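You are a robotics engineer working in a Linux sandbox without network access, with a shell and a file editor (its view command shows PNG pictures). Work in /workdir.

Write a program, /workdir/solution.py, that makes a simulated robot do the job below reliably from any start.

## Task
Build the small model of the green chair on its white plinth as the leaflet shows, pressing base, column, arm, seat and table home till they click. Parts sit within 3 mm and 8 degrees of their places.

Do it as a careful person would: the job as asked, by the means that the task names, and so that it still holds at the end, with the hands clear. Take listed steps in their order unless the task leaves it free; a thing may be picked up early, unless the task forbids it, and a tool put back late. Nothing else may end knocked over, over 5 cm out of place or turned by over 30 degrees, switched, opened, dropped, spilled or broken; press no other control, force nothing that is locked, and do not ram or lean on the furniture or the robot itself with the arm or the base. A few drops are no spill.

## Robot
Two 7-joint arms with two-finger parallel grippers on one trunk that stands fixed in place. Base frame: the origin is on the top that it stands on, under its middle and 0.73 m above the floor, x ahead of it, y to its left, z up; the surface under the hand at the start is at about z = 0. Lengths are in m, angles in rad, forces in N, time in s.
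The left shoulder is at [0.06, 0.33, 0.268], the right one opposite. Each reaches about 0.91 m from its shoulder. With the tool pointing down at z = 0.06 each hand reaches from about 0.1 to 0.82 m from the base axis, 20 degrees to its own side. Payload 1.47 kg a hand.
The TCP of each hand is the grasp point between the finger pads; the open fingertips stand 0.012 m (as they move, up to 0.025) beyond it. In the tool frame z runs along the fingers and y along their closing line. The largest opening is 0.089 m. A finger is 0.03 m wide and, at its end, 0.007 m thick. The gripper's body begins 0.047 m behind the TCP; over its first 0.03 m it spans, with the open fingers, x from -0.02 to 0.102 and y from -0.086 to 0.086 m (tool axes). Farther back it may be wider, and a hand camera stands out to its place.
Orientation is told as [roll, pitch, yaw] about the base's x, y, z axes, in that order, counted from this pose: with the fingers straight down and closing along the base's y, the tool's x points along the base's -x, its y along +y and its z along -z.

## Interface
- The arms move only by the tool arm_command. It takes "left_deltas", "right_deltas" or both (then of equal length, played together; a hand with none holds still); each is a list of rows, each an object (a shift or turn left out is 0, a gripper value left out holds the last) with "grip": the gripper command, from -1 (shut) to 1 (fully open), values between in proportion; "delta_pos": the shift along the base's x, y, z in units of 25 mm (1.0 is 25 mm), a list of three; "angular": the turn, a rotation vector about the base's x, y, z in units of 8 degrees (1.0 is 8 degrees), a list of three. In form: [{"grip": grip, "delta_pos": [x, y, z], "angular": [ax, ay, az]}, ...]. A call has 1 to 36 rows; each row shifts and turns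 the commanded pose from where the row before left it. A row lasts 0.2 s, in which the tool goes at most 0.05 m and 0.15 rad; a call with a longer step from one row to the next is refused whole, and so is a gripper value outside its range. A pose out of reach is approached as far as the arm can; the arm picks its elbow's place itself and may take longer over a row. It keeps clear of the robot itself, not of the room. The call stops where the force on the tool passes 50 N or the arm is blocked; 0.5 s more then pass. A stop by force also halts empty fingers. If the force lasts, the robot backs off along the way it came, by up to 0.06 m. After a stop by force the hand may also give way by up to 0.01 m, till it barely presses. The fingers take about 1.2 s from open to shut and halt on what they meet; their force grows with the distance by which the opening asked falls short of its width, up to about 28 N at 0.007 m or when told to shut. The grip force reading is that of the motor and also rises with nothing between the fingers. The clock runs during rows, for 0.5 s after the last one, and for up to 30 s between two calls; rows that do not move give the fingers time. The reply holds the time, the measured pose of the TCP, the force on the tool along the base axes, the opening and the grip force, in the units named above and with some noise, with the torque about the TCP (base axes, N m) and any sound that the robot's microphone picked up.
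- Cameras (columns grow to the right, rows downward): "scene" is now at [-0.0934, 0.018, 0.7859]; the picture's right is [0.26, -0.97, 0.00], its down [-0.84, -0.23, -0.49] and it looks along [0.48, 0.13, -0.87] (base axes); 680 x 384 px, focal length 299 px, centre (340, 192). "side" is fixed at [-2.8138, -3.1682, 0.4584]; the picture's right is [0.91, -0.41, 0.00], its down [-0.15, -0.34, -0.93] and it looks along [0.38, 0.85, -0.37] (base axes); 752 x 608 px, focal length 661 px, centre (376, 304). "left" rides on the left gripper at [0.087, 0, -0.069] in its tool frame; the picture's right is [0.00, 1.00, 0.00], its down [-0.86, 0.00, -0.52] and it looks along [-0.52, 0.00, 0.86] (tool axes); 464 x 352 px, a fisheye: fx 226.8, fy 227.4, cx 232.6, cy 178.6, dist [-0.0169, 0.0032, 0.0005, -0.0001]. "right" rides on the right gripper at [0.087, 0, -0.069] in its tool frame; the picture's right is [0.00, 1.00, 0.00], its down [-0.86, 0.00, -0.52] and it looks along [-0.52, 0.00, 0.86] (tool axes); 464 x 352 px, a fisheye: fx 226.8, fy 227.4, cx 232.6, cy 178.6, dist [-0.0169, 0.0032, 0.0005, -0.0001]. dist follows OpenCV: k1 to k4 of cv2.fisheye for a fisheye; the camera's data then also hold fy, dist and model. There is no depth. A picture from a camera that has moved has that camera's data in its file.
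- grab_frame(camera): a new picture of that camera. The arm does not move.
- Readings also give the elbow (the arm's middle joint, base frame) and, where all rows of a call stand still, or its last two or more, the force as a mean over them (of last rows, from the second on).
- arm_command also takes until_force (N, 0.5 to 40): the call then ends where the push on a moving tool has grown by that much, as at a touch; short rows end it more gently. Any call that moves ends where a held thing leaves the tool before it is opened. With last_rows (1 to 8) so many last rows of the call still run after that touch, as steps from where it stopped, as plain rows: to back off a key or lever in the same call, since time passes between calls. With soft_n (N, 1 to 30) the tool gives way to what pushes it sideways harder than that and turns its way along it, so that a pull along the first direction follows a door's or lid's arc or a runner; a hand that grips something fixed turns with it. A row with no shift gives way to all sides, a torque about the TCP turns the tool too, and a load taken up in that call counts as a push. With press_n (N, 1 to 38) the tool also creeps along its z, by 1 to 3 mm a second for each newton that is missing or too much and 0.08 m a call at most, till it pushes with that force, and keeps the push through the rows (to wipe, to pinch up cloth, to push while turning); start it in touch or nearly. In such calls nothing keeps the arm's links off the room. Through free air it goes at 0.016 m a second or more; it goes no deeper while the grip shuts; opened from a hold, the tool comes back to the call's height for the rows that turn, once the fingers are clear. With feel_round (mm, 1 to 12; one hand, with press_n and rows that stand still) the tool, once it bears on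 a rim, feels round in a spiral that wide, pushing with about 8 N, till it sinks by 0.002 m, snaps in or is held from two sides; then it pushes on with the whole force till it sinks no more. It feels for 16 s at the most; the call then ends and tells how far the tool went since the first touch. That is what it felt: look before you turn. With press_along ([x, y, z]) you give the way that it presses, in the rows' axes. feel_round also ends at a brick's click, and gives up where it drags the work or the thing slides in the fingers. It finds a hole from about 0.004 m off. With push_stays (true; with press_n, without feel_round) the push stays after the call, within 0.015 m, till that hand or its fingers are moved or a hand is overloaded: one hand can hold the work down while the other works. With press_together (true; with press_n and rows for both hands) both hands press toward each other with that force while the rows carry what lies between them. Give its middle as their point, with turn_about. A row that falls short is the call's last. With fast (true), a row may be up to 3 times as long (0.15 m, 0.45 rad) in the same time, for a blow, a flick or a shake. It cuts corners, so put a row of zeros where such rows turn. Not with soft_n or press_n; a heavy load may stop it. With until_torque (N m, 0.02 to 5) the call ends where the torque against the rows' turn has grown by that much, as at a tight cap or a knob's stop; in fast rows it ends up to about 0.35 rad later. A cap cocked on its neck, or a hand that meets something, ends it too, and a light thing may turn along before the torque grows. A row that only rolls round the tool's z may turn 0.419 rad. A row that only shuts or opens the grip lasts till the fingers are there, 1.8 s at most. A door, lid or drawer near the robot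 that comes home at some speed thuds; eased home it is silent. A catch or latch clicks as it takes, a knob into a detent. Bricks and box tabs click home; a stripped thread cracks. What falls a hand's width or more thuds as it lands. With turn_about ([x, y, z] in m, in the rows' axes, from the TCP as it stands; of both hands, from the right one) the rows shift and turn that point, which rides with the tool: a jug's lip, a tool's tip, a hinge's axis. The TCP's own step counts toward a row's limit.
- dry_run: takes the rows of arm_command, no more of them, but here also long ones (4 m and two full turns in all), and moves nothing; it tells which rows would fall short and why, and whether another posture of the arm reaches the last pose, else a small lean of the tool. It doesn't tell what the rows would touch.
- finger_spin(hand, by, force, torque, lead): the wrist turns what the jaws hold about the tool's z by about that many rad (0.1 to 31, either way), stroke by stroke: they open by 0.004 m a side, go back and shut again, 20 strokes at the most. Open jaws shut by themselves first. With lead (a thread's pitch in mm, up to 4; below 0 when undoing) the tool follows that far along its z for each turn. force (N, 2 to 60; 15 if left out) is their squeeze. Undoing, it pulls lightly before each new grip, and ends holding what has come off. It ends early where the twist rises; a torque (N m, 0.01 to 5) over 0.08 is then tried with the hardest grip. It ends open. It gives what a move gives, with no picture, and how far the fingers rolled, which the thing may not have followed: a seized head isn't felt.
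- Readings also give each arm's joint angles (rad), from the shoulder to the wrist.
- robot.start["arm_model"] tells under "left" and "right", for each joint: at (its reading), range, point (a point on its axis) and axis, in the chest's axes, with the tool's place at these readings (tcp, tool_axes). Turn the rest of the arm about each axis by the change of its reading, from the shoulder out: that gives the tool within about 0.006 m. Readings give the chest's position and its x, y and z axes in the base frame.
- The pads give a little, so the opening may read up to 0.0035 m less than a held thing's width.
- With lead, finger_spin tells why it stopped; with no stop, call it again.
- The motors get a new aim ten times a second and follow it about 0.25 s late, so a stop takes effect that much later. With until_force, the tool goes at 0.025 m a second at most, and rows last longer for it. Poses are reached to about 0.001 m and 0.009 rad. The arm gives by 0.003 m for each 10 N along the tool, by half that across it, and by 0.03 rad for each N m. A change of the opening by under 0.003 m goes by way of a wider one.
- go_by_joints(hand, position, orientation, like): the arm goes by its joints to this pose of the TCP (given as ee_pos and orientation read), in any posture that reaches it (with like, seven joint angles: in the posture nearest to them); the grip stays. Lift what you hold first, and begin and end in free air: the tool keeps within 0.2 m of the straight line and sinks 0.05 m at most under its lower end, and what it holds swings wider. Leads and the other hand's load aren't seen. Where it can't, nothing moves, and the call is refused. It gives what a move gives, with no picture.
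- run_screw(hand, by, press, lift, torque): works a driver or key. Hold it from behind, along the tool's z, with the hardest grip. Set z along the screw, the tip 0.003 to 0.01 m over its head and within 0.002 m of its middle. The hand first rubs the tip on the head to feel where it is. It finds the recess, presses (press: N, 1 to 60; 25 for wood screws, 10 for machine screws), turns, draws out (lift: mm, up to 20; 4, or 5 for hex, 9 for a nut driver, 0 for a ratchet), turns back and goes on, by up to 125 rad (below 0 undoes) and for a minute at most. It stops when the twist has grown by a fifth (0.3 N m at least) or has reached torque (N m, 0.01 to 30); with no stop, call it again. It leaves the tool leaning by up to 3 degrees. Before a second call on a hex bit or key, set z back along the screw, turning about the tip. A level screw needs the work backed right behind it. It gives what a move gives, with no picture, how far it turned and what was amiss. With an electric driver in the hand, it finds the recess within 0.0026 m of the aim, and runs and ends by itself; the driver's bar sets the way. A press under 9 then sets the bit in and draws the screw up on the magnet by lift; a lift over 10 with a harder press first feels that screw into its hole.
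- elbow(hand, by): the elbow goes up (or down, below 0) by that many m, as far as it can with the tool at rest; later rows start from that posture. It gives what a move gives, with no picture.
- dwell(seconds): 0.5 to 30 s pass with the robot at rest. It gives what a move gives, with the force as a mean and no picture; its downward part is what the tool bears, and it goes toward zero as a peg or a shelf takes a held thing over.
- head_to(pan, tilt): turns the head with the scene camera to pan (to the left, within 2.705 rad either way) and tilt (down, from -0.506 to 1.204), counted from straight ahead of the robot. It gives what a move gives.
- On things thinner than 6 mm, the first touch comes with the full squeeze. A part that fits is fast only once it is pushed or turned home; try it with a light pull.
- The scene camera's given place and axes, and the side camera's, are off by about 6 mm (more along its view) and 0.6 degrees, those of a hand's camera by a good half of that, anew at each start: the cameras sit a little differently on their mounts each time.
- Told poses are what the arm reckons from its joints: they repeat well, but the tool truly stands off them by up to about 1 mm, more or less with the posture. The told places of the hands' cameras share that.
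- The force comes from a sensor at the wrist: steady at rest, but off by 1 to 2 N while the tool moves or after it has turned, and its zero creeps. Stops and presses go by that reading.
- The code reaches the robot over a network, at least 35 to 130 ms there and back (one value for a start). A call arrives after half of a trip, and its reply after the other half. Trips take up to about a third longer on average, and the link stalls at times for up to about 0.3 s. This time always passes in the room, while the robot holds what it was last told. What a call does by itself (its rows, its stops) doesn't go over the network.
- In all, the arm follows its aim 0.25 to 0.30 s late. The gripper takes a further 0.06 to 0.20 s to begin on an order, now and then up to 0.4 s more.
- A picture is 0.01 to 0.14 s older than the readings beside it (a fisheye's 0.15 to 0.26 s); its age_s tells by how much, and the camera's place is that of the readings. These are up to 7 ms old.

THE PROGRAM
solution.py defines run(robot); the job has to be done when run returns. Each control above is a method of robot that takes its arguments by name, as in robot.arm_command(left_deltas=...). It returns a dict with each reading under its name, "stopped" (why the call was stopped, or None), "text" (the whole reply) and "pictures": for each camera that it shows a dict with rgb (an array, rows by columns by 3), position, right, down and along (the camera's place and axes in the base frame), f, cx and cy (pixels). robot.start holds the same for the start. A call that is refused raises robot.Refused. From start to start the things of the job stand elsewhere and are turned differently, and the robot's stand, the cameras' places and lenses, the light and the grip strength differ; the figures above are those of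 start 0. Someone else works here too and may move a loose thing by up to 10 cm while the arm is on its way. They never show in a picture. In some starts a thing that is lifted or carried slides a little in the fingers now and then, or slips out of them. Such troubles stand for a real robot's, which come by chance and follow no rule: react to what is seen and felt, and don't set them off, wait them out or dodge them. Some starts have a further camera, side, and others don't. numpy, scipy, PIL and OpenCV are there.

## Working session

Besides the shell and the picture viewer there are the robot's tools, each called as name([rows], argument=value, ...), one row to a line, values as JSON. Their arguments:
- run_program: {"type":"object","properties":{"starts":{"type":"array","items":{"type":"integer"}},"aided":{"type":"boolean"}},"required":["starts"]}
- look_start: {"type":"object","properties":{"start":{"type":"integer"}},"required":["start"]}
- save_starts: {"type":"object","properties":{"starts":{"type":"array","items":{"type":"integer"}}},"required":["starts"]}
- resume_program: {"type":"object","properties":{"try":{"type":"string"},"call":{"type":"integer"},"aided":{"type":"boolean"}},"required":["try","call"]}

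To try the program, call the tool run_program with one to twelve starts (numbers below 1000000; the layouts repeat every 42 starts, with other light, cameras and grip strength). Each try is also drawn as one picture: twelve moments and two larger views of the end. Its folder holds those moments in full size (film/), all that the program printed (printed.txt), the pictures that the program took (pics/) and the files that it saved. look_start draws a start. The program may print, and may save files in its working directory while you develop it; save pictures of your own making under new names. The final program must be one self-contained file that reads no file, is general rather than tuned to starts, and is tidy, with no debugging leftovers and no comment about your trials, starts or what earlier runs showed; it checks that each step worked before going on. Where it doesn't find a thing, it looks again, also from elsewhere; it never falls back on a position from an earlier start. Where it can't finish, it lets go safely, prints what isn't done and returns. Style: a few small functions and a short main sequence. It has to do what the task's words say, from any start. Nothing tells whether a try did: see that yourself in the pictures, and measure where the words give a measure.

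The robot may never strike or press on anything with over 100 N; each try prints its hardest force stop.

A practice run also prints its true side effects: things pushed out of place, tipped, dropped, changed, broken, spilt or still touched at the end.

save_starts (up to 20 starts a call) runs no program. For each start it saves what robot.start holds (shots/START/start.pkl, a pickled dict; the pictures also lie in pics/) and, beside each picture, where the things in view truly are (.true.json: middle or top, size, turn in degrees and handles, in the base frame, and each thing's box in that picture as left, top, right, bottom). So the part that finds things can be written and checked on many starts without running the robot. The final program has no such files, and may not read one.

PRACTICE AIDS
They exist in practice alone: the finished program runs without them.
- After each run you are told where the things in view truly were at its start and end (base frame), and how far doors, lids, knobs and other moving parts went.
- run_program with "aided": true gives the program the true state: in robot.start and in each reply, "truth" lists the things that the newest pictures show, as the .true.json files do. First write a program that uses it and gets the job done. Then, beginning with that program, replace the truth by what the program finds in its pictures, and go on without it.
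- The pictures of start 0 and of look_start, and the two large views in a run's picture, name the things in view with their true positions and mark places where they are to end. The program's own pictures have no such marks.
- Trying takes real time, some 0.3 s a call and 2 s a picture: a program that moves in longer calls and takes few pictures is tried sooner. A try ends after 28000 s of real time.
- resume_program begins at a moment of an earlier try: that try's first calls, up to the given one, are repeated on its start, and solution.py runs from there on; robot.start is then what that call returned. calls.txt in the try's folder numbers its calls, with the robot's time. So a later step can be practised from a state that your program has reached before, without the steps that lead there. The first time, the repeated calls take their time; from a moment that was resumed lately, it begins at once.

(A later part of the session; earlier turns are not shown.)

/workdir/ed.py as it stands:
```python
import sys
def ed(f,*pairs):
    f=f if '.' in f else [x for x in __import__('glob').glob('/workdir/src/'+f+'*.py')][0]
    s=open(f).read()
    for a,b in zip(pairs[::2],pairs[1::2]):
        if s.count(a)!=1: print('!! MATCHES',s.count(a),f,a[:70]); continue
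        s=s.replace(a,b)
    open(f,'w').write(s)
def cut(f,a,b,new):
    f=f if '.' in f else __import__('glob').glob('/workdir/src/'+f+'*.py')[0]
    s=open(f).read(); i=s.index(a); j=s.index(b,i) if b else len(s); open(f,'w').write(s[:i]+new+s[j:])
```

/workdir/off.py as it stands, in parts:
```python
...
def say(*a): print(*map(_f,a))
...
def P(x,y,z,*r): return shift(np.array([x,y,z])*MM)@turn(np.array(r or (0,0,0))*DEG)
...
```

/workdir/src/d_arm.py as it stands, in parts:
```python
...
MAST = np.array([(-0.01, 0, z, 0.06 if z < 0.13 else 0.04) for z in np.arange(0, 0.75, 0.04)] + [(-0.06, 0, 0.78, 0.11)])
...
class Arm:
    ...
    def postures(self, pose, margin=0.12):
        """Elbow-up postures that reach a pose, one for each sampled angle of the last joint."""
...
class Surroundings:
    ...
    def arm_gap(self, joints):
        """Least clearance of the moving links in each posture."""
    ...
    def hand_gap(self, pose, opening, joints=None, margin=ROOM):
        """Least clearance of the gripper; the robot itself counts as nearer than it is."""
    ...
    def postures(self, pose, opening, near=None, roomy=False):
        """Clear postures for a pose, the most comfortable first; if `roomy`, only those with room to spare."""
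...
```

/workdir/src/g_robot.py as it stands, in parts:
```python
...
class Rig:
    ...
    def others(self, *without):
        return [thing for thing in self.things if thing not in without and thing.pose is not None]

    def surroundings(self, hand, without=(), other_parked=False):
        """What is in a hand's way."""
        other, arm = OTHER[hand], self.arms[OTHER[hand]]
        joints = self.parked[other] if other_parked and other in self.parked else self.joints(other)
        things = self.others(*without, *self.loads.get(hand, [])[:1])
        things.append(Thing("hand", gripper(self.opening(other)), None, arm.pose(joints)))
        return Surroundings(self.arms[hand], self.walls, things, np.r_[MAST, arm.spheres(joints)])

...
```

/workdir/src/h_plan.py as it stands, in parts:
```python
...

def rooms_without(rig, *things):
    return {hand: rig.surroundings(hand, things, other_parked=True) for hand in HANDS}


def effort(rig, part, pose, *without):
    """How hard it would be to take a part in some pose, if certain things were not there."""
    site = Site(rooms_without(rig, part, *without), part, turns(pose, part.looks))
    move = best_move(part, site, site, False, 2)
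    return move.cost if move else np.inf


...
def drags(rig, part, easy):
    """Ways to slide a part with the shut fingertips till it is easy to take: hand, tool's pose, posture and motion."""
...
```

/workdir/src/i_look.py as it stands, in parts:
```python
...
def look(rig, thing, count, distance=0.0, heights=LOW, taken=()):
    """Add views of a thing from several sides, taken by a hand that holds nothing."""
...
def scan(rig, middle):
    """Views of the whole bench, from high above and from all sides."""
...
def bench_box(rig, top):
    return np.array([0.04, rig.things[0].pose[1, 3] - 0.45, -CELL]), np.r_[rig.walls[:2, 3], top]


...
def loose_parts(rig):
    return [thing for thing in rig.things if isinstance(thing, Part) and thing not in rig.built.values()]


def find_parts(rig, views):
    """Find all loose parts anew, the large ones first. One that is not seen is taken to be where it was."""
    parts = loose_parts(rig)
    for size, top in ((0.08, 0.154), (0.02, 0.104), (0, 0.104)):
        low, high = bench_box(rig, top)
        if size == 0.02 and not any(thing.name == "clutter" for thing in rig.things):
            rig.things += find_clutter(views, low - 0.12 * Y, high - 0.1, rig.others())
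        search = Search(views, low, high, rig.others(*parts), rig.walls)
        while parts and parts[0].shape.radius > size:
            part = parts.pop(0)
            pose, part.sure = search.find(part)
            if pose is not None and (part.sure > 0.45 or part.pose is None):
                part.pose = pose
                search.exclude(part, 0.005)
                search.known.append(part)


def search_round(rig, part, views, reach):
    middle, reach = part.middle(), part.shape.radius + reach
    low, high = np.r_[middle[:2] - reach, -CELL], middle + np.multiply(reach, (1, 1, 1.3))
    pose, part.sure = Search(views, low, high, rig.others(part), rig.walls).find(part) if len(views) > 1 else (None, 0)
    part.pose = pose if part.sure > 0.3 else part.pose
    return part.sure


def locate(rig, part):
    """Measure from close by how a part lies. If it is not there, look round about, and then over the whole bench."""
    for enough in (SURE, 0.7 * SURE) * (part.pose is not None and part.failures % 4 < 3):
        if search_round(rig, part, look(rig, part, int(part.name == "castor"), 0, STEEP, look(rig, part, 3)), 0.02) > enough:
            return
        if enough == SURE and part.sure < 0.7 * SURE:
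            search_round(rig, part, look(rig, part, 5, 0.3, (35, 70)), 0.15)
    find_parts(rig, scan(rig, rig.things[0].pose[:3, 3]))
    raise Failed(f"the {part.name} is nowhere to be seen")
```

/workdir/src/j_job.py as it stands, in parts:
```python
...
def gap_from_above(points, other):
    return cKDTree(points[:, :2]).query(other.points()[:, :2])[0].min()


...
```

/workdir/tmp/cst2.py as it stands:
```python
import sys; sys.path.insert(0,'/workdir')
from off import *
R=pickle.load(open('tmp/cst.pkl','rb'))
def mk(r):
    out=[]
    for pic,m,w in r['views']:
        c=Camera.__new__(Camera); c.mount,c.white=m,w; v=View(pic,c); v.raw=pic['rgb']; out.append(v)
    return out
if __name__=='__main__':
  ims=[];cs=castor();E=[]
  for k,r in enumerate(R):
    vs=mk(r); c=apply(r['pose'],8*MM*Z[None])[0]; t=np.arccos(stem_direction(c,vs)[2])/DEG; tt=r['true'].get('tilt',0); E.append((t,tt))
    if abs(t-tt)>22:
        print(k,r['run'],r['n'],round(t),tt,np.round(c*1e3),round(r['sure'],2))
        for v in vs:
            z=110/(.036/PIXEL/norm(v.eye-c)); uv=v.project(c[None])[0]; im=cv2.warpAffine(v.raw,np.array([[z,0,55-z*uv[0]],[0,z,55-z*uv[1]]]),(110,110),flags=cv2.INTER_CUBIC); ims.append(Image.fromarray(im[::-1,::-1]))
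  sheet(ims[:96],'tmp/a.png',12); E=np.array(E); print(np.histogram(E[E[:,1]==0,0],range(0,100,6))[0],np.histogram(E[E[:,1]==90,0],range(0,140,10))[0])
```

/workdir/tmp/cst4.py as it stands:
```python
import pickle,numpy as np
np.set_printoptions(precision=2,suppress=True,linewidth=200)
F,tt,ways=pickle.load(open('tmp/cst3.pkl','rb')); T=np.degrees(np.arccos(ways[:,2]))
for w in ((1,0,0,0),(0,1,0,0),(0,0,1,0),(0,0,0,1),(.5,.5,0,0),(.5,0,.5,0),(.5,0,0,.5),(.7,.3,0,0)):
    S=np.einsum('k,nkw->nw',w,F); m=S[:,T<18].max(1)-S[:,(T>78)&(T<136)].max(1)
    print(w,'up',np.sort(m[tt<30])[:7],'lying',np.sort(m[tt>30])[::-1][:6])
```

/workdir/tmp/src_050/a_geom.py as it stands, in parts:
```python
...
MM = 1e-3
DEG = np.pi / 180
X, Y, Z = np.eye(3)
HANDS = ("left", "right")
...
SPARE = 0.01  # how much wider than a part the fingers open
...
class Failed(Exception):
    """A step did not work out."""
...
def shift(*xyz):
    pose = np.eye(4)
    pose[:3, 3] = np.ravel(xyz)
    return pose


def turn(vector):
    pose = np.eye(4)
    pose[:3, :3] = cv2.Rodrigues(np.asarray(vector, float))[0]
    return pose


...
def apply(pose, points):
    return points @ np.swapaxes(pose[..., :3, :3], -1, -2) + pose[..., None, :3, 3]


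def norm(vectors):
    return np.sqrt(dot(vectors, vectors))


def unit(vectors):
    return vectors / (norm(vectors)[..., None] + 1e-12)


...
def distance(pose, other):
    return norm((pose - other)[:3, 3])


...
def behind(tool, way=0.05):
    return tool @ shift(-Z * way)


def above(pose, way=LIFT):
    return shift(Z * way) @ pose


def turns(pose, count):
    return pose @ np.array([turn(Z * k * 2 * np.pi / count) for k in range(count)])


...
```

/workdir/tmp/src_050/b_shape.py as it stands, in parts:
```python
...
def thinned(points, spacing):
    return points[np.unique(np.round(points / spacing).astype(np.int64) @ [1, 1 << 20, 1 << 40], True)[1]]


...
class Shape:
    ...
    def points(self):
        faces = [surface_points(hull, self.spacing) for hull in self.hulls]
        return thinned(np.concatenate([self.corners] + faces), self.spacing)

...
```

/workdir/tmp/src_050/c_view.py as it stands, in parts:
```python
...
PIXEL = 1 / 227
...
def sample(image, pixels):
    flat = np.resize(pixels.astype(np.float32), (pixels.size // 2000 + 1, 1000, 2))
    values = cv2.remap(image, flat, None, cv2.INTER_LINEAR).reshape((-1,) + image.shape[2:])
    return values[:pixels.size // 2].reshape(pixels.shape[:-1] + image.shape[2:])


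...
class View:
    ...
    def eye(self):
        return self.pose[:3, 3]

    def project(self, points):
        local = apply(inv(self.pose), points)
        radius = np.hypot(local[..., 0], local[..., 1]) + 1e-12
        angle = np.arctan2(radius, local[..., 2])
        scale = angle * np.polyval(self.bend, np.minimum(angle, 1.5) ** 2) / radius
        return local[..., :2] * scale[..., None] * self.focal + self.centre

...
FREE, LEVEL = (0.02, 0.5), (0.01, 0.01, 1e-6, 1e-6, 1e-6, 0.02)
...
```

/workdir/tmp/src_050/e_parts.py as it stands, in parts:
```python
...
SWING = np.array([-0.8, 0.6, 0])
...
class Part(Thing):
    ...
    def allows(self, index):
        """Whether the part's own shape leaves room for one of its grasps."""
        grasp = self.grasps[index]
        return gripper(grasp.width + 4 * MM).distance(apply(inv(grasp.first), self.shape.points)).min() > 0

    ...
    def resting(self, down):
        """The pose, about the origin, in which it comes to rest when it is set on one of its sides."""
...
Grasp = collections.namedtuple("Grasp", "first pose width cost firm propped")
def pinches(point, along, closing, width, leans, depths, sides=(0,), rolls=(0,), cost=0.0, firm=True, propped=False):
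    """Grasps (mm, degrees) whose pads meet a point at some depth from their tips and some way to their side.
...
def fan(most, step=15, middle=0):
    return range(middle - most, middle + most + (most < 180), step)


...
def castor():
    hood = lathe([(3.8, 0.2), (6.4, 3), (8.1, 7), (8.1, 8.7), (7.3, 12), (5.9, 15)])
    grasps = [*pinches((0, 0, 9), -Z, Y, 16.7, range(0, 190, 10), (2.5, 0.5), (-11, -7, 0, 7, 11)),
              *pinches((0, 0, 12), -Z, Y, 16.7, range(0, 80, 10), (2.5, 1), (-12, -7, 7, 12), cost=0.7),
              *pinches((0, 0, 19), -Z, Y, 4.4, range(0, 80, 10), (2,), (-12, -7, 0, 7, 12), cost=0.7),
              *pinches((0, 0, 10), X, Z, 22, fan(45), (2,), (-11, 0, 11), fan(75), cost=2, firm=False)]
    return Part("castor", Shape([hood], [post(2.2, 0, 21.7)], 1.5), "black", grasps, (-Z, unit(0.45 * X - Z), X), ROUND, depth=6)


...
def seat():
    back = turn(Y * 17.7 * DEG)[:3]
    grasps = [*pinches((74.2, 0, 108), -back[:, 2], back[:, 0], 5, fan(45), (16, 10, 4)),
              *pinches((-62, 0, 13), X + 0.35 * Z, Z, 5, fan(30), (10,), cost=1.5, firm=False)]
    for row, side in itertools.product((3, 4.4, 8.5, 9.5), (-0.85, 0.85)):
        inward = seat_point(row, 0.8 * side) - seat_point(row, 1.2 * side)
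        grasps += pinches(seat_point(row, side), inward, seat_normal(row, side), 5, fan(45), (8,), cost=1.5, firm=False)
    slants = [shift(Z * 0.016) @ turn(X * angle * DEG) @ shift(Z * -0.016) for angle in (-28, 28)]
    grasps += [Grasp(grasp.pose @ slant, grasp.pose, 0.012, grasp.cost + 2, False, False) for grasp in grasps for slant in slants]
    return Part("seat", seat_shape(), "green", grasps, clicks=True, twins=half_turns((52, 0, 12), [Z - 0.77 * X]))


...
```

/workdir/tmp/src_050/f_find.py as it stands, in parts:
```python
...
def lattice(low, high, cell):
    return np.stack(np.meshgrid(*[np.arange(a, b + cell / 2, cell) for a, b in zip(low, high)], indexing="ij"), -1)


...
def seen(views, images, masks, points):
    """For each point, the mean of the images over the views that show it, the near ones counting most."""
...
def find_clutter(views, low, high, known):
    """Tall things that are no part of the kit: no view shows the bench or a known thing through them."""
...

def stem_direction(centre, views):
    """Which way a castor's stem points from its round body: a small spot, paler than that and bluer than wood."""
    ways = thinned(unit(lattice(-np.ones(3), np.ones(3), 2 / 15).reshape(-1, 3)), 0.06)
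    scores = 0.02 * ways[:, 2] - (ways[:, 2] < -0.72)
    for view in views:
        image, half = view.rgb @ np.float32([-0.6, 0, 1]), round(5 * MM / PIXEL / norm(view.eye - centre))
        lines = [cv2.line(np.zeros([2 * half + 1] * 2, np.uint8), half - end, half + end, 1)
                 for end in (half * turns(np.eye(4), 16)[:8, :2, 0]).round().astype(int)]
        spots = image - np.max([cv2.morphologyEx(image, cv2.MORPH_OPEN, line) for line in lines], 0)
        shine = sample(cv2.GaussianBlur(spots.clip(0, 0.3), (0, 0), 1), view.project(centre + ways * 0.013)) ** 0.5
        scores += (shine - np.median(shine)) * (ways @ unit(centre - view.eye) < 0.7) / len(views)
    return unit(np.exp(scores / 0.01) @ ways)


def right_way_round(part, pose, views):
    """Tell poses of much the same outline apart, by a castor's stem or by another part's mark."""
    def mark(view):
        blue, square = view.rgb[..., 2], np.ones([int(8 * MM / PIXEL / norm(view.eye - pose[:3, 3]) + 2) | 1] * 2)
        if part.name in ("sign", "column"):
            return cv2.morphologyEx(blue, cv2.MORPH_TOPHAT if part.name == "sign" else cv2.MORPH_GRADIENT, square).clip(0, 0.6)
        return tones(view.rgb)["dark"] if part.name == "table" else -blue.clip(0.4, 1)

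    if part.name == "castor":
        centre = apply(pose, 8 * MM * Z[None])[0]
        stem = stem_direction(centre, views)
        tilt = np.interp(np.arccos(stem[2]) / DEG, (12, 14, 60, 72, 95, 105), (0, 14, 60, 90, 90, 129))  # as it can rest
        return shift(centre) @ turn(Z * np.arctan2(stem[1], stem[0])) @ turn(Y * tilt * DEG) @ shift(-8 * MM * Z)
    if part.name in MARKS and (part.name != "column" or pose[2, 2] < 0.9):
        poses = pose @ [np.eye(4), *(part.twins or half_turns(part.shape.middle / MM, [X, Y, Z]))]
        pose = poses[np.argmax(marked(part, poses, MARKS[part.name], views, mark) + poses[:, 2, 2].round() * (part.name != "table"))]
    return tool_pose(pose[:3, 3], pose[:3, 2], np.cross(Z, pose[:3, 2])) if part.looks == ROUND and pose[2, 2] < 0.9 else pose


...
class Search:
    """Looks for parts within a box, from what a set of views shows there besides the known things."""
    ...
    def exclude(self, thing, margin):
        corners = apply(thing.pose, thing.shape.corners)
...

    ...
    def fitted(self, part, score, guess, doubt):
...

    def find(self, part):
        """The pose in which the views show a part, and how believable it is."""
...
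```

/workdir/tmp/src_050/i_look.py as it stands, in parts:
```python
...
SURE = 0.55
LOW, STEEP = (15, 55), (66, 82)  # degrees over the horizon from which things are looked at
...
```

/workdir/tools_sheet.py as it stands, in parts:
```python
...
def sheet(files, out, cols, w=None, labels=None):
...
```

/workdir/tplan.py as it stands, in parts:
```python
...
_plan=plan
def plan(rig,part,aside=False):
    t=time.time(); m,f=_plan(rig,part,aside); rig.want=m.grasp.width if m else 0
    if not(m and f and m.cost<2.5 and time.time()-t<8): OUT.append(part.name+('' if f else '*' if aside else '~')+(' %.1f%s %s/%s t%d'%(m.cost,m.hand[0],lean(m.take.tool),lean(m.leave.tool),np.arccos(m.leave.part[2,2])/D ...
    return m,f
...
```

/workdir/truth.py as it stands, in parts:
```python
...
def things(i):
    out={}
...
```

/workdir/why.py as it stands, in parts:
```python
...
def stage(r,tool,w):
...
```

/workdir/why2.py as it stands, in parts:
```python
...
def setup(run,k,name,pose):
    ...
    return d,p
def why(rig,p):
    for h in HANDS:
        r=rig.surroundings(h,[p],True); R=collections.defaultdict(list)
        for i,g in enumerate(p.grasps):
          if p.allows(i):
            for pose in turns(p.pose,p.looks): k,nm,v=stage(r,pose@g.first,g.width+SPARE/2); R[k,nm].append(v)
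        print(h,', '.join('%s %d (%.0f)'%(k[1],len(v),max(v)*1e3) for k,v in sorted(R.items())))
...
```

```bash
cd /workdir && cat >> tmp/cst4.py <<'E'
print()
def est(w,pen,temp):
    S=np.einsum('k,nkw->nw',w,F)+.02*ways[:,2]-(ways[:,2]<-.72)-pen*((T>22)&(T<72)); d=np.exp(S/temp)@ways; return d/np.linalg.norm(d,axis=1)[:,None]
d0=est((1,0,0,0),0,.01)
for w in ((1,0,0,0),(0,0,0,1),(.5,0,0,.5)):
  for pen,temp in ((0,.01),(.08,.01),(.08,.02)):
    d=est(w,pen,temp); t=np.degrees(np.arccos(d[:,2])); az=np.degrees(np.angle((d[:,0]+1j*d[:,1])/(d0[:,0]+1j*d0[:,1])))
    print(w,pen,temp,'up',np.percentile(t[tt==0],[50,90,97]).round(),np.sort(t[tt==0])[-4:].round(),'13-16',t[(tt>5)&(tt<30)].round(),'lying',np.sort((t-tt)[tt>30])[[0,1,2,-2,-1]].round(),'az',np.sort(abs(az[tt>30]))[-7:].round())
E
python tmp/cst4.py | tail -9
```

```text
(1, 0, 0, 0) 0 0.01 up [6. 6. 8.] [18. 52. 55. 60.] 13-16 [16. 17. 13. 14. 13.] lying [-75. -52. -47.  -1.  13.] az [0. 0. 0. 0. 0. 0. 0.]
(1, 0, 0, 0) 0.08 0.01 up [6. 6. 8.] [17. 19. 55. 72.] 13-16 [16. 17. 13. 14. 13.] lying [-81. -62. -18.  -0.  33.] az [ 0.  1.  2.  3.  7. 27. 47.]
(1, 0, 0, 0) 0.08 0.02 up [4. 6. 8.] [17. 34. 61. 91.] 13-16 [15. 16. 14. 14. 13.] lying [-76. -47. -39.   6.  31.] az [ 2.  2.  5.  7.  8. 26. 35.]
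(0, 0, 0, 1) 0 0.01 up [ 6.  7. 13.] [20. 47. 52. 53.] 13-16 [15. 18. 13. 15. 13.] lying [-20. -13. -10.  -0.  16.] az [  5.   5.   9.  37.  38.  45. 156.]
(0, 0, 0, 1) 0.08 0.01 up [ 6.  7. 12.] [19. 20. 20. 40.] 13-16 [15. 18. 13. 15. 13.] lying [-17. -12. -10.   4.  17.] az [  5.   5.   9.  37.  38.  45. 155.]
(0, 0, 0, 1) 0.08 0.02 up [ 6.  7. 12.] [16. 16. 17. 31.] 13-16 [14. 18. 13. 15. 13.] lying [-18. -14. -13.   4.  16.] az [  3.   5.   9.  35.  38.  47. 155.]
(0.5, 0, 0, 0.5) 0 0.01 up [ 6.  7. 12.] [42. 52. 53. 60.] 13-16 [15. 17. 13. 14. 13.] lying [-19. -16.  -9.  -1.   2.] az [  3.   3.   4.  34.  35.  46. 156.]
(0.5, 0, 0, 0.5) 0.08 0.01 up [6. 7. 8.] [12. 12. 17. 23.] 13-16 [15. 17. 13. 14. 13.] lying [-13. -13.  -9.   2.   2.] az [  3.   4.   4.  35.  37.  47. 155.]
(0.5, 0, 0, 0.5) 0.08 0.02 up [ 5.  7. 10.] [13. 17. 17. 34.] 13-16 [15. 17. 13. 14. 13.] lying [-21. -20. -19.   0.   9.] az [  3.   3.   4.  35.  35.  44. 153.]
```

```bash
cd /workdir && export OMP_NUM_THREADS=1; python - <<'E'
from ed import *
cut('f','def stem_direction','def right_way_round','''def stem_direction(centre, views):
    """Which way a castor's stem points from its round body: a spot or a streak, paler than that and bluer than wood."""
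    ways = thinned(unit(lattice(-np.ones(3), np.ones(3), 2 / 15).reshape(-1, 3)), 0.06)
    scores = 0.02 * ways[:, 2] - (ways[:, 2] < -0.72) - 0.08 * (abs(ways[:, 2] - 0.62) < 0.31)  # it seldom rests aslant
    for view in views:
        image, half = view.rgb @ np.float32([-0.6, 0, 1]), round(5 * MM / PIXEL / norm(view.eye - centre))
        lines = [cv2.line(np.zeros([2 * half + 1] * 2, np.uint8), half - end, half + end, 1)
                 for end in (half * turns(np.eye(4), 16)[:8, :2, 0]).round().astype(int)]
        spots, sight = image - np.max([cv2.morphologyEx(image, cv2.MORPH_OPEN, line) for line in lines], 0), unit(centre - view.eye)
        spot = sample(cv2.GaussianBlur(spots.clip(0, 0.3), (0, 0), 1), view.project(centre + ways * 0.013))
        on, *beside = (sample(image, view.project(centre + ways * 0.012 + side * unit(np.cross(ways, sight))))
                       for side in (0, -4 * MM, 4 * MM))
        shine = (spot ** 0.5 + (on - np.max(beside, 0)).clip(0, 0.3) ** 0.5) / 2
        scores += (shine - np.median(shine)) * (ways @ sight < 0.7) / len(views)
    return unit(np.exp(scores / 0.01) @ ways)


''')
cut('i','def find_parts','def search_round','''def find_parts(rig, views):
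    """Find all loose parts anew, the large ones first. One that is not seen elsewhere is taken to be where it was."""
    parts = sorted(loose_parts(rig), key=lambda part: part.name == "castor" and 2 - part.sure)
    for size, top in ((0.08, 0.154), (0.02, 0.104), (0, 0.068)):
        low, high = bench_box(rig, top)
        if size == 0.02 and not any(thing.name == "clutter" for thing in rig.things):
            rig.things += find_clutter(views, low - 0.12 * Y, high - 0.1, rig.others())
        search = Search(views, low, high, rig.others(*parts), rig.walls)
        while parts and parts[0].shape.radius > size:
            part = parts.pop(0)
            pose, sure = search.find(part)
            if part.sure < SURE or search.fitted(part, 0, part.pose, LEVEL)[1] < max(sure - 0.3, 0.25):
                part.pose, part.sure = pose if sure > 0.45 or part.pose is None else part.pose, sure
            if part.sure > 0.3:
                search.exclude(part, 0.005)
                search.known.append(part)


''')
ed('i','''def search_round(rig, part, views, reach):
    middle, reach = part.middle(), part.shape.radius + reach
''','''def search_round(rig, part, thing, views, reach):
    middle, reach = thing.middle(), thing.shape.radius + reach
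''')
cut('i','def locate',None,'''def locate(rig, part):
    """Measure from close by how a part lies. If it is not there, look round about, over the whole bench, and behind things."""
    for enough in (SURE, 0.7 * SURE) * (part.pose is not None and part.failures % 4 < 3):
        views = look(rig, part, int(part.name == "castor"), 0, STEEP, look(rig, part, 3))
        if search_round(rig, part, part, views, 0.02) > enough:
            return
        if enough == SURE and part.sure < 0.7 * SURE:
            search_round(rig, part, part, look(rig, part, 5, 0.3, (35, 70)), 0.15)
    part.sure = 0
    find_parts(rig, scan(rig, rig.things[0].pose[:3, 3]))
    for thing in rig.others(part):
        if part.sure < 0.45 and thing.name in ("seat", "table", "star base"):
            search_round(rig, part, thing, look(rig, thing, 7, 0, (20, 70)), 0.03)
    raise Failed(f"the {part.name} had to be searched for")
''')
E
cat > tmp/cst5.py <<'E'
import sys; sys.path.insert(0,'/workdir/tmp')
from cst2 import *
ims=[]
for k,r in enumerate(R):
  if r['true'].get('tilt',0)>30:
    vs=mk(r); c=apply(r['pose'],8*MM*Z[None])[0]; d=stem_direction(c,vs); v=vs[-1]
    z=110/(.036/PIXEL/norm(v.eye-c)); uv=v.project(np.array([c,c+.016*d])); im=cv2.warpAffine(v.raw,np.array([[z,0,55-z*uv[0,0]],[0,z,55-z*uv[0,1]]]),(110,110),flags=cv2.INTER_CUBIC)
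    im=(255*(im/im.max())**.7).astype(np.uint8); cv2.circle(im,(55+z*(uv[1]-uv[0])).astype(int),2,(255,0,0),-1); ims.append(Image.fromarray(im))
sheet(ims,'tmp/a.png',11)
E
python tmp/cst5.py
```

```text
(no output)
```

View /workdir/tmp/a.png

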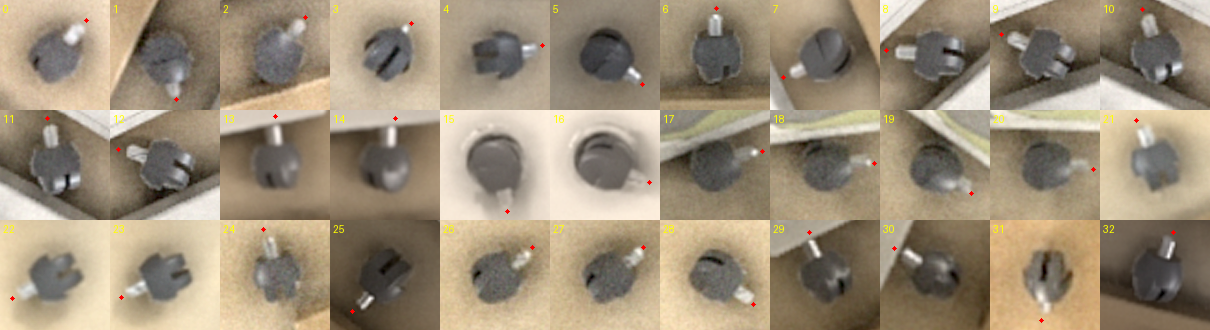

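```bash
cd /workdir && export OMP_NUM_THREADS=1; grep -n "stem_direction\|in_sight\|tip_gap" src/*.py | cut -c1-110; python - <<'E'
from ed import *
ed('e','''(-12, -7, 0, 7, 12), cost=0.7),''','''(-12, -7, 0, 7, 12), cost=1.6),''',
'''    slants = [shift(Z * 0.016) @ turn(X * angle * DEG) @ shift(Z * -0.016) for angle in (-28, 28)]
    grasps += [Grasp(grasp.pose @ slant, grasp.pose, 0.012, grasp.cost + 2, False, False) for grasp in grasps for slant in slants]
''','''    for grasp, angle in itertools.product(grasps, (-28, 28, -45, 45)):
        slant = shift(Z * 0.016) @ turn(X * angle * DEG) @ shift(Z * -0.016)
        grasps.append(Grasp(grasp.pose @ slant, grasp.pose, 0.43 * MM * abs(angle), grasp.cost + (angle / 20) ** 2, False, False))
''','''*pinches((-62, 0, 13), X + 0.35 * Z, Z, 5, fan(30), (10,), cost=1.5, firm=False)]''','''*pinches((-60, 0, 13.5), X + 0.12 * Z, Z, 6, fan(30), (12,), cost=1.5, firm=False)]''')
ed('h','''def rooms_without(rig, *things):
    return {hand: rig.surroundings(hand, things, other_parked=True) for hand in HANDS}
''','''def rooms_without(rig, part, *things):
    """Each hand's surroundings for handling a part. The walls are at least as far out as that part is seen."""
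    rooms = {hand: rig.surroundings(hand, (part, *things), other_parked=True) for hand in HANDS}
    overlaps = -(part.points() @ rig.walls[:, :3].T + rig.walls[:, 3]).min(0)
    for room in rooms.values():
        room.walls = rig.walls + np.outer(overlaps.clip(0, 6 * MM), (0, 0, 0, 1))
    return rooms
''')
E
sed -i 's/r=rig.surroundings(h,\[p\],True); R=collections.defaultdict(list)$/r=rooms_without(rig,p)[h]; R=collections.defaultdict(list)/' why2.py
sed -i 's/^def plan(rig,part,aside=False):/def plan(rig,part,aside=False,**k):/; s/_plan(rig,part,aside)/_plan(rig,part,aside,**k)/' tplan.py
python why2.py 050_start35 9 seat "461.4,406.3,13,-3.4,5.6,84.8" plan 2>&1 | tail -5 | cut -c1-250; python why2.py 050_start29 5 castor "279.2,480.6,0,0,0,0" plan 2>&1 | tail -5| cut -c1-250;  python why2.py 049_start23 5 castor "529.4,243.2,8.5,68.9,78.3,-68.4" plan 2>&1 | tail -5| cut -c1-250
```

```text
src/d_arm.py:134:    def tip_gap(self, pose, opening):
src/f_find.py:156:def stem_direction(centre, views):
src/f_find.py:183:        stem = stem_direction(centre, views)
src/h_plan.py:33:                if all(room.hand_gap(tool, width) > 0.5 * MM and room.tip_gap(tool, width) > 
src/i_look.py:9:def in_sight(thing, eye, blinds):
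src/i_look.py:23:        worth.append(ramp(in_sight(thing, eye, blinds), 0.25, 1) ** 2 * unlike * (eye[0] > 0.
src/j_job.py:26:    if still_there < 0.3 and in_sight(part, views[0].eye, others) > 0.6:
left bench 192 (0), wall 197 (-1), things 23 (-1), arm 9 (15), ends 3 (37)
right bench 192 (0), wall 197 (-1), things 23 (-1), ik 12 (0)
effort inf [0.74 0.49]
['seat~ NONE 3s'] 3.9270212650299072
left bench 19344 (0), wall 5083 (-2), things 3 (-15), ik 1 (0), OK 1 (0)
right bench 19344 (0), wall 5083 (-2), things 3 (-15), ik 1 (0), ends 1 (2)
effort 6.664452300810334 [0.74 0.49]
['castor 4.8l 30°/30° t0 33s'] 33.84816217422485
left bench 23296 (0), things 1125 (0), arm 1 (-31), OK 10 (0)
right bench 23296 (0), things 1125 (0), OK 11 (0)
effort 6.929135466034132 [0.74 0.49]
['castor~ 12.4r 55°/4° t89 40s'] 40.08347702026367
```

```bash
cd /workdir && export OMP_NUM_THREADS=1; cat > mc.py <<'E'
# usage: python mc.py RUN STEP name N [seed] -> dropped poses against obstacles and whether they can be taken
from why2 import *
def samples(rig,p,n,seed=0):
    R=np.random.default_rng(seed); others=rig.others(p); y0=rig.things[0].pose[1,3]
    downs={'castor':(X,X,-Z),'bottle':(X,),'column':(X,),'tablet':(X,-X),'sign':(X,),'seat':(-Z,-Z,X),'table':(-Z,),'star base':(-Z,),'swing arm':(np.cross(Z,SWING),-np.cross(Z,SWING))}[p.name]
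    pts=thinned(p.shape.points,max(4*MM,p.shape.radius/8)); walls=rig.walls+[0,0,0,.003]
    def gap(T):
        q=apply(T,pts); return min([q[:,2].min()+.001,(q@walls[:,:3].T+walls[:,3]).min(),min((norm((q-b)[:,:2])-.064).min() for b in [MAST[0,:3]]+[a.points[0] for a in rig.arms.values()])]+[o.distance(q).min() for o in others if norm(o.middle()-q[0])<o.shape.radius+2.2*p.shape.radius])
    def fall(T):
        while gap(above(T,-.001))>0: T=above(T,-.001)
        return T
    while n:
        T=shift(R.uniform(.15,.55),y0+R.uniform(-.3,.36),.06)@turn(Z*R.uniform(-3.2,3.2))@p.resting(downs[R.integers(len(downs))])
        if gap(T)<0: continue
        T=fall(T); d=turn(Z*R.uniform(-3.2,3.2))[:3,0]*.002
        for _ in range(100):
            if gap(shift(d+Z*.001)@T)<0: break
            T=fall(shift(d)@T)
        else: continue
        z=apply(T,pts)[:,2].min()
        if min(abs(z-l) for l in (0,.012,.016))>.002 or T[0,3]<0.06: continue
        n-=1; yield T
if __name__=='__main__':
    rig,p=setup(sys.argv[1],int(sys.argv[2]),sys.argv[3],None); C=collections.Counter()
    for T in samples(rig,p,int(sys.argv[4]),int((sys.argv[5:] or [0])[0])):
        p.pose=T; t=time.time(); e=effort(rig,p,T); how='ok'
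        if e==np.inf:
            near=[o for o in rig.others(p) if o in loose_parts(rig) and gap_from_above(p.points(),o)<.1]
            how='aside' if any(effort(rig,p,T,o)<9 for o in near) else 'drag' if next(drags(rig,p,9),None) else 'NONE'
        C[how]+=1
        if how=='NONE': say(how,np.round(p.middle()*1e3),T[:3,2].round(1),min(rig.others(p),key=lambda o:o.distance(p.points()).min()).name,'%ds'%(time.time()-t),T); sys.stdout.flush()
    print(sys.argv[3],dict(C))
E
(timeout 560 python mc.py 050_start28 5 castor 40 > tmp/mc1.txt 2>&1 &  timeout 560 python mc.py 050_start28 12 bottle 40 > tmp/mc2.txt 2>&1; wait); tail -n 22 tmp/mc1.txt tmp/mc2.txt | cut -c1-170
```

```text
==> tmp/mc1.txt <==
NONE [62.0, 8.0, 11.0] [0.0, 0.0, 1.0] bottle 52s <[61.7, 8.2, -0.0] [-0.0, -0.0, -110.6]>
NONE [376.0, 480.0, 7.0] [1.0, -0.0, 0.0] parts board 1s <[364.7, 480.0, 7.1] [0.0, 90.0, -0.0]>
NONE [546.0, 478.0, 7.0] [1.0, -0.3, 0.0] leaflet 3s <[535.7, 480.5, 7.1] [11.5, 89.5, -11.5]>
NONE [439.0, 478.0, 7.0] [-0.8, -0.6, 0.0] parts board 1s <[447.7, 484.4, 7.1] [104.9, 36.9, -104.9]>
NONE [200.0, 480.0, 7.0] [0.7, 0.7, 0.0] parts board 7s <[192.0, 472.5, 7.1] [-32.8, 85.6, 32.8]>
NONE [134.0, 314.0, 7.0] [1.0, 0.1, 0.0] swing arm 107s <[123.5, 313.6, 7.1] [-3.7, 89.9, 3.7]>
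NONE [62.0, -9.0, 11.0] [0.0, 0.0, 1.0] bottle 45s <[61.8, -9.5, -0.0] [-0.0, -0.0, -157.6]>
castor {'ok': 29, 'drag': 3, 'aside': 1, 'NONE': 7}

==> tmp/mc2.txt <==
NONE [485.0, 471.0, 8.0] [0.8, 0.6, 0.0] parts board 1s <[467.1, 456.5, 8.1] [-30.6, 86.2, 30.6]>
NONE [530.0, 140.0, 8.0] [0.3, -1.0, 0.0] leaflet 11s <[523.5, 161.2, 8.1] [56.9, 76.3, -56.9]>
NONE [124.0, 291.0, 8.0] [-0.3, -0.9, 0.0] parts board 72s <[131.3, 311.6, 8.1] [83.9, 58.5, -83.9]>
NONE [136.0, 364.0, 8.0] [0.2, 1.0, 0.0] parts board 45s <[131.3, 342.0, 8.1] [-59.9, 74.8, 59.9]>
NONE [127.0, 380.0, 8.0] [-1.0, 0.1, 0.0] parts board 46s <[149.0, 378.4, 8.1] [-125.5, 3.9, 125.5]>
NONE [117.0, 283.0, 8.0] [0.7, 0.7, 0.0] strip 69s <[100.7, 268.4, 8.1] [-32.8, 85.6, 32.8]>
NONE [531.0, 135.0, 8.0] [0.2, -1.0, 0.0] leaflet 10s <[526.0, 157.2, 8.1] [60.1, 74.7, -60.1]>
NONE [271.0, 474.0, 8.0] [-1.0, -0.2, 0.0] parts board 1s <[292.8, 478.9, 8.1] [120.7, 13.2, -120.7]>
```

```bash
cd /workdir && export OMP_NUM_THREADS=1; cat > tmp/w3.py <<'E'
import sys; sys.path.insert(0,'/workdir')
from why2 import *
rig,p=setup('050_start35',9,'seat',P(461.4,406.3,13,-3.4,5.6,84.8)); r=rooms_without(rig,p)['left']
for i,g in enumerate(p.grasps):
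    if p.allows(i):
        tool=p.pose@g.first; w=g.width+SPARE/2; k,nm,v=stage(r,tool,w)
        if k>=5:
            Q=r.arm.postures(tool); q=next(r.postures(tool,w),Q[r.arm_gap(Q).argmax()]); o=[]
            for e in (behind(tool),above(tool)):
                E=r.arm.postures(e,.05); j=norm(E-q).argmin(); o+=[round(r.hand_gap((tool+e)/2,w)*1e3),round(norm(E[j]-q),2),round(r.arm_gap(E[j])*1e3),round(r.hand_gap(e,w,E[j])*1e3)]
            say(i,nm,tool[:3,3]*1e3//1,tool[:3,2].round(2),tool[:3,0].round(1),q.round(1),round(r.arm_gap(q)*1e3),*o)
E
python tmp/w3.py | cut -c1-220 | head -14
```

```text
399 arm [520.0, 370.0, 45.0] [-0.61, 0.05, -0.79] [-0.2, -1.0, 0.1] [-0.2, 0.8, 0.2, 1.5, -0.2, 1.5, -1.7] -15 0 0.27 -21 -2 8 0.12 -5 8
402 arm [520.0, 370.0, 45.0] [-0.61, 0.05, -0.79] [0.2, 1.0, -0.1] [-0.2, 0.8, 0.2, 1.5, -0.2, 1.5, 1.4] -15 -2 0.27 -21 -4 8 0.13 -3 8
450 arm [399.0, 384.0, 47.0] [0.55, -0.24, -0.8] [-0.2, -1.0, 0.1] [1.7, 0.3, -1.9, 2.9, 1.9, 0.6, 2.6] -6 8 2.25 -29 2 14 2.07 -27 14
458 ends [398.0, 381.0, 48.0] [0.58, -0.06, -0.82] [0.0, -1.0, 0.1] [-1.1, -0.2, 1.1, 2.8, 2.4, 0.3, 2.4] 43 38 1.05 40 19 40 0.87 43 19
511 arm [520.0, 413.0, 42.0] [-0.49, 0.15, -0.86] [-0.3, -1.0, -0.0] [0.0, 0.6, -0.1, 1.7, -0.1, 1.3, -1.9] 13 29 0.21 11 18 26 0.13 16 18
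519 arm [521.0, 416.0, 42.0] [-0.51, -0.03, -0.86] [-0.0, -1.0, 0.0] [0.5, 0.9, -0.9, 1.6, 0.5, 1.5, -2.1] 15 8 0.22 6 7 8 0.13 15 8
568 ends [401.0, 423.0, 42.0] [0.71, 0.08, -0.7] [0.1, -1.0, -0.0] [1.5, 0.4, -1.6, 2.9, 2.6, 0.6, 2.2] 36 13 2.02 -54 15 11 0.7 36 11Traceback (most recent call last):
  File "/workdir/tmp/w3.py", line 10, in <module>
    E=r.arm.postures(e,.05); j=norm(E-q).argmin(); o+=[round(r.hand_gap((tool+e)/2,w)*1e3),round(norm(E[j]-q),2),round(r.arm_gap(E[j])*1e3),round(r.hand_gap(e,w,E[j])*1e3)]
                               ~~~~~~~~~~~~~~~~^^
ValueError: attempt to get argmin of an empty sequence
```

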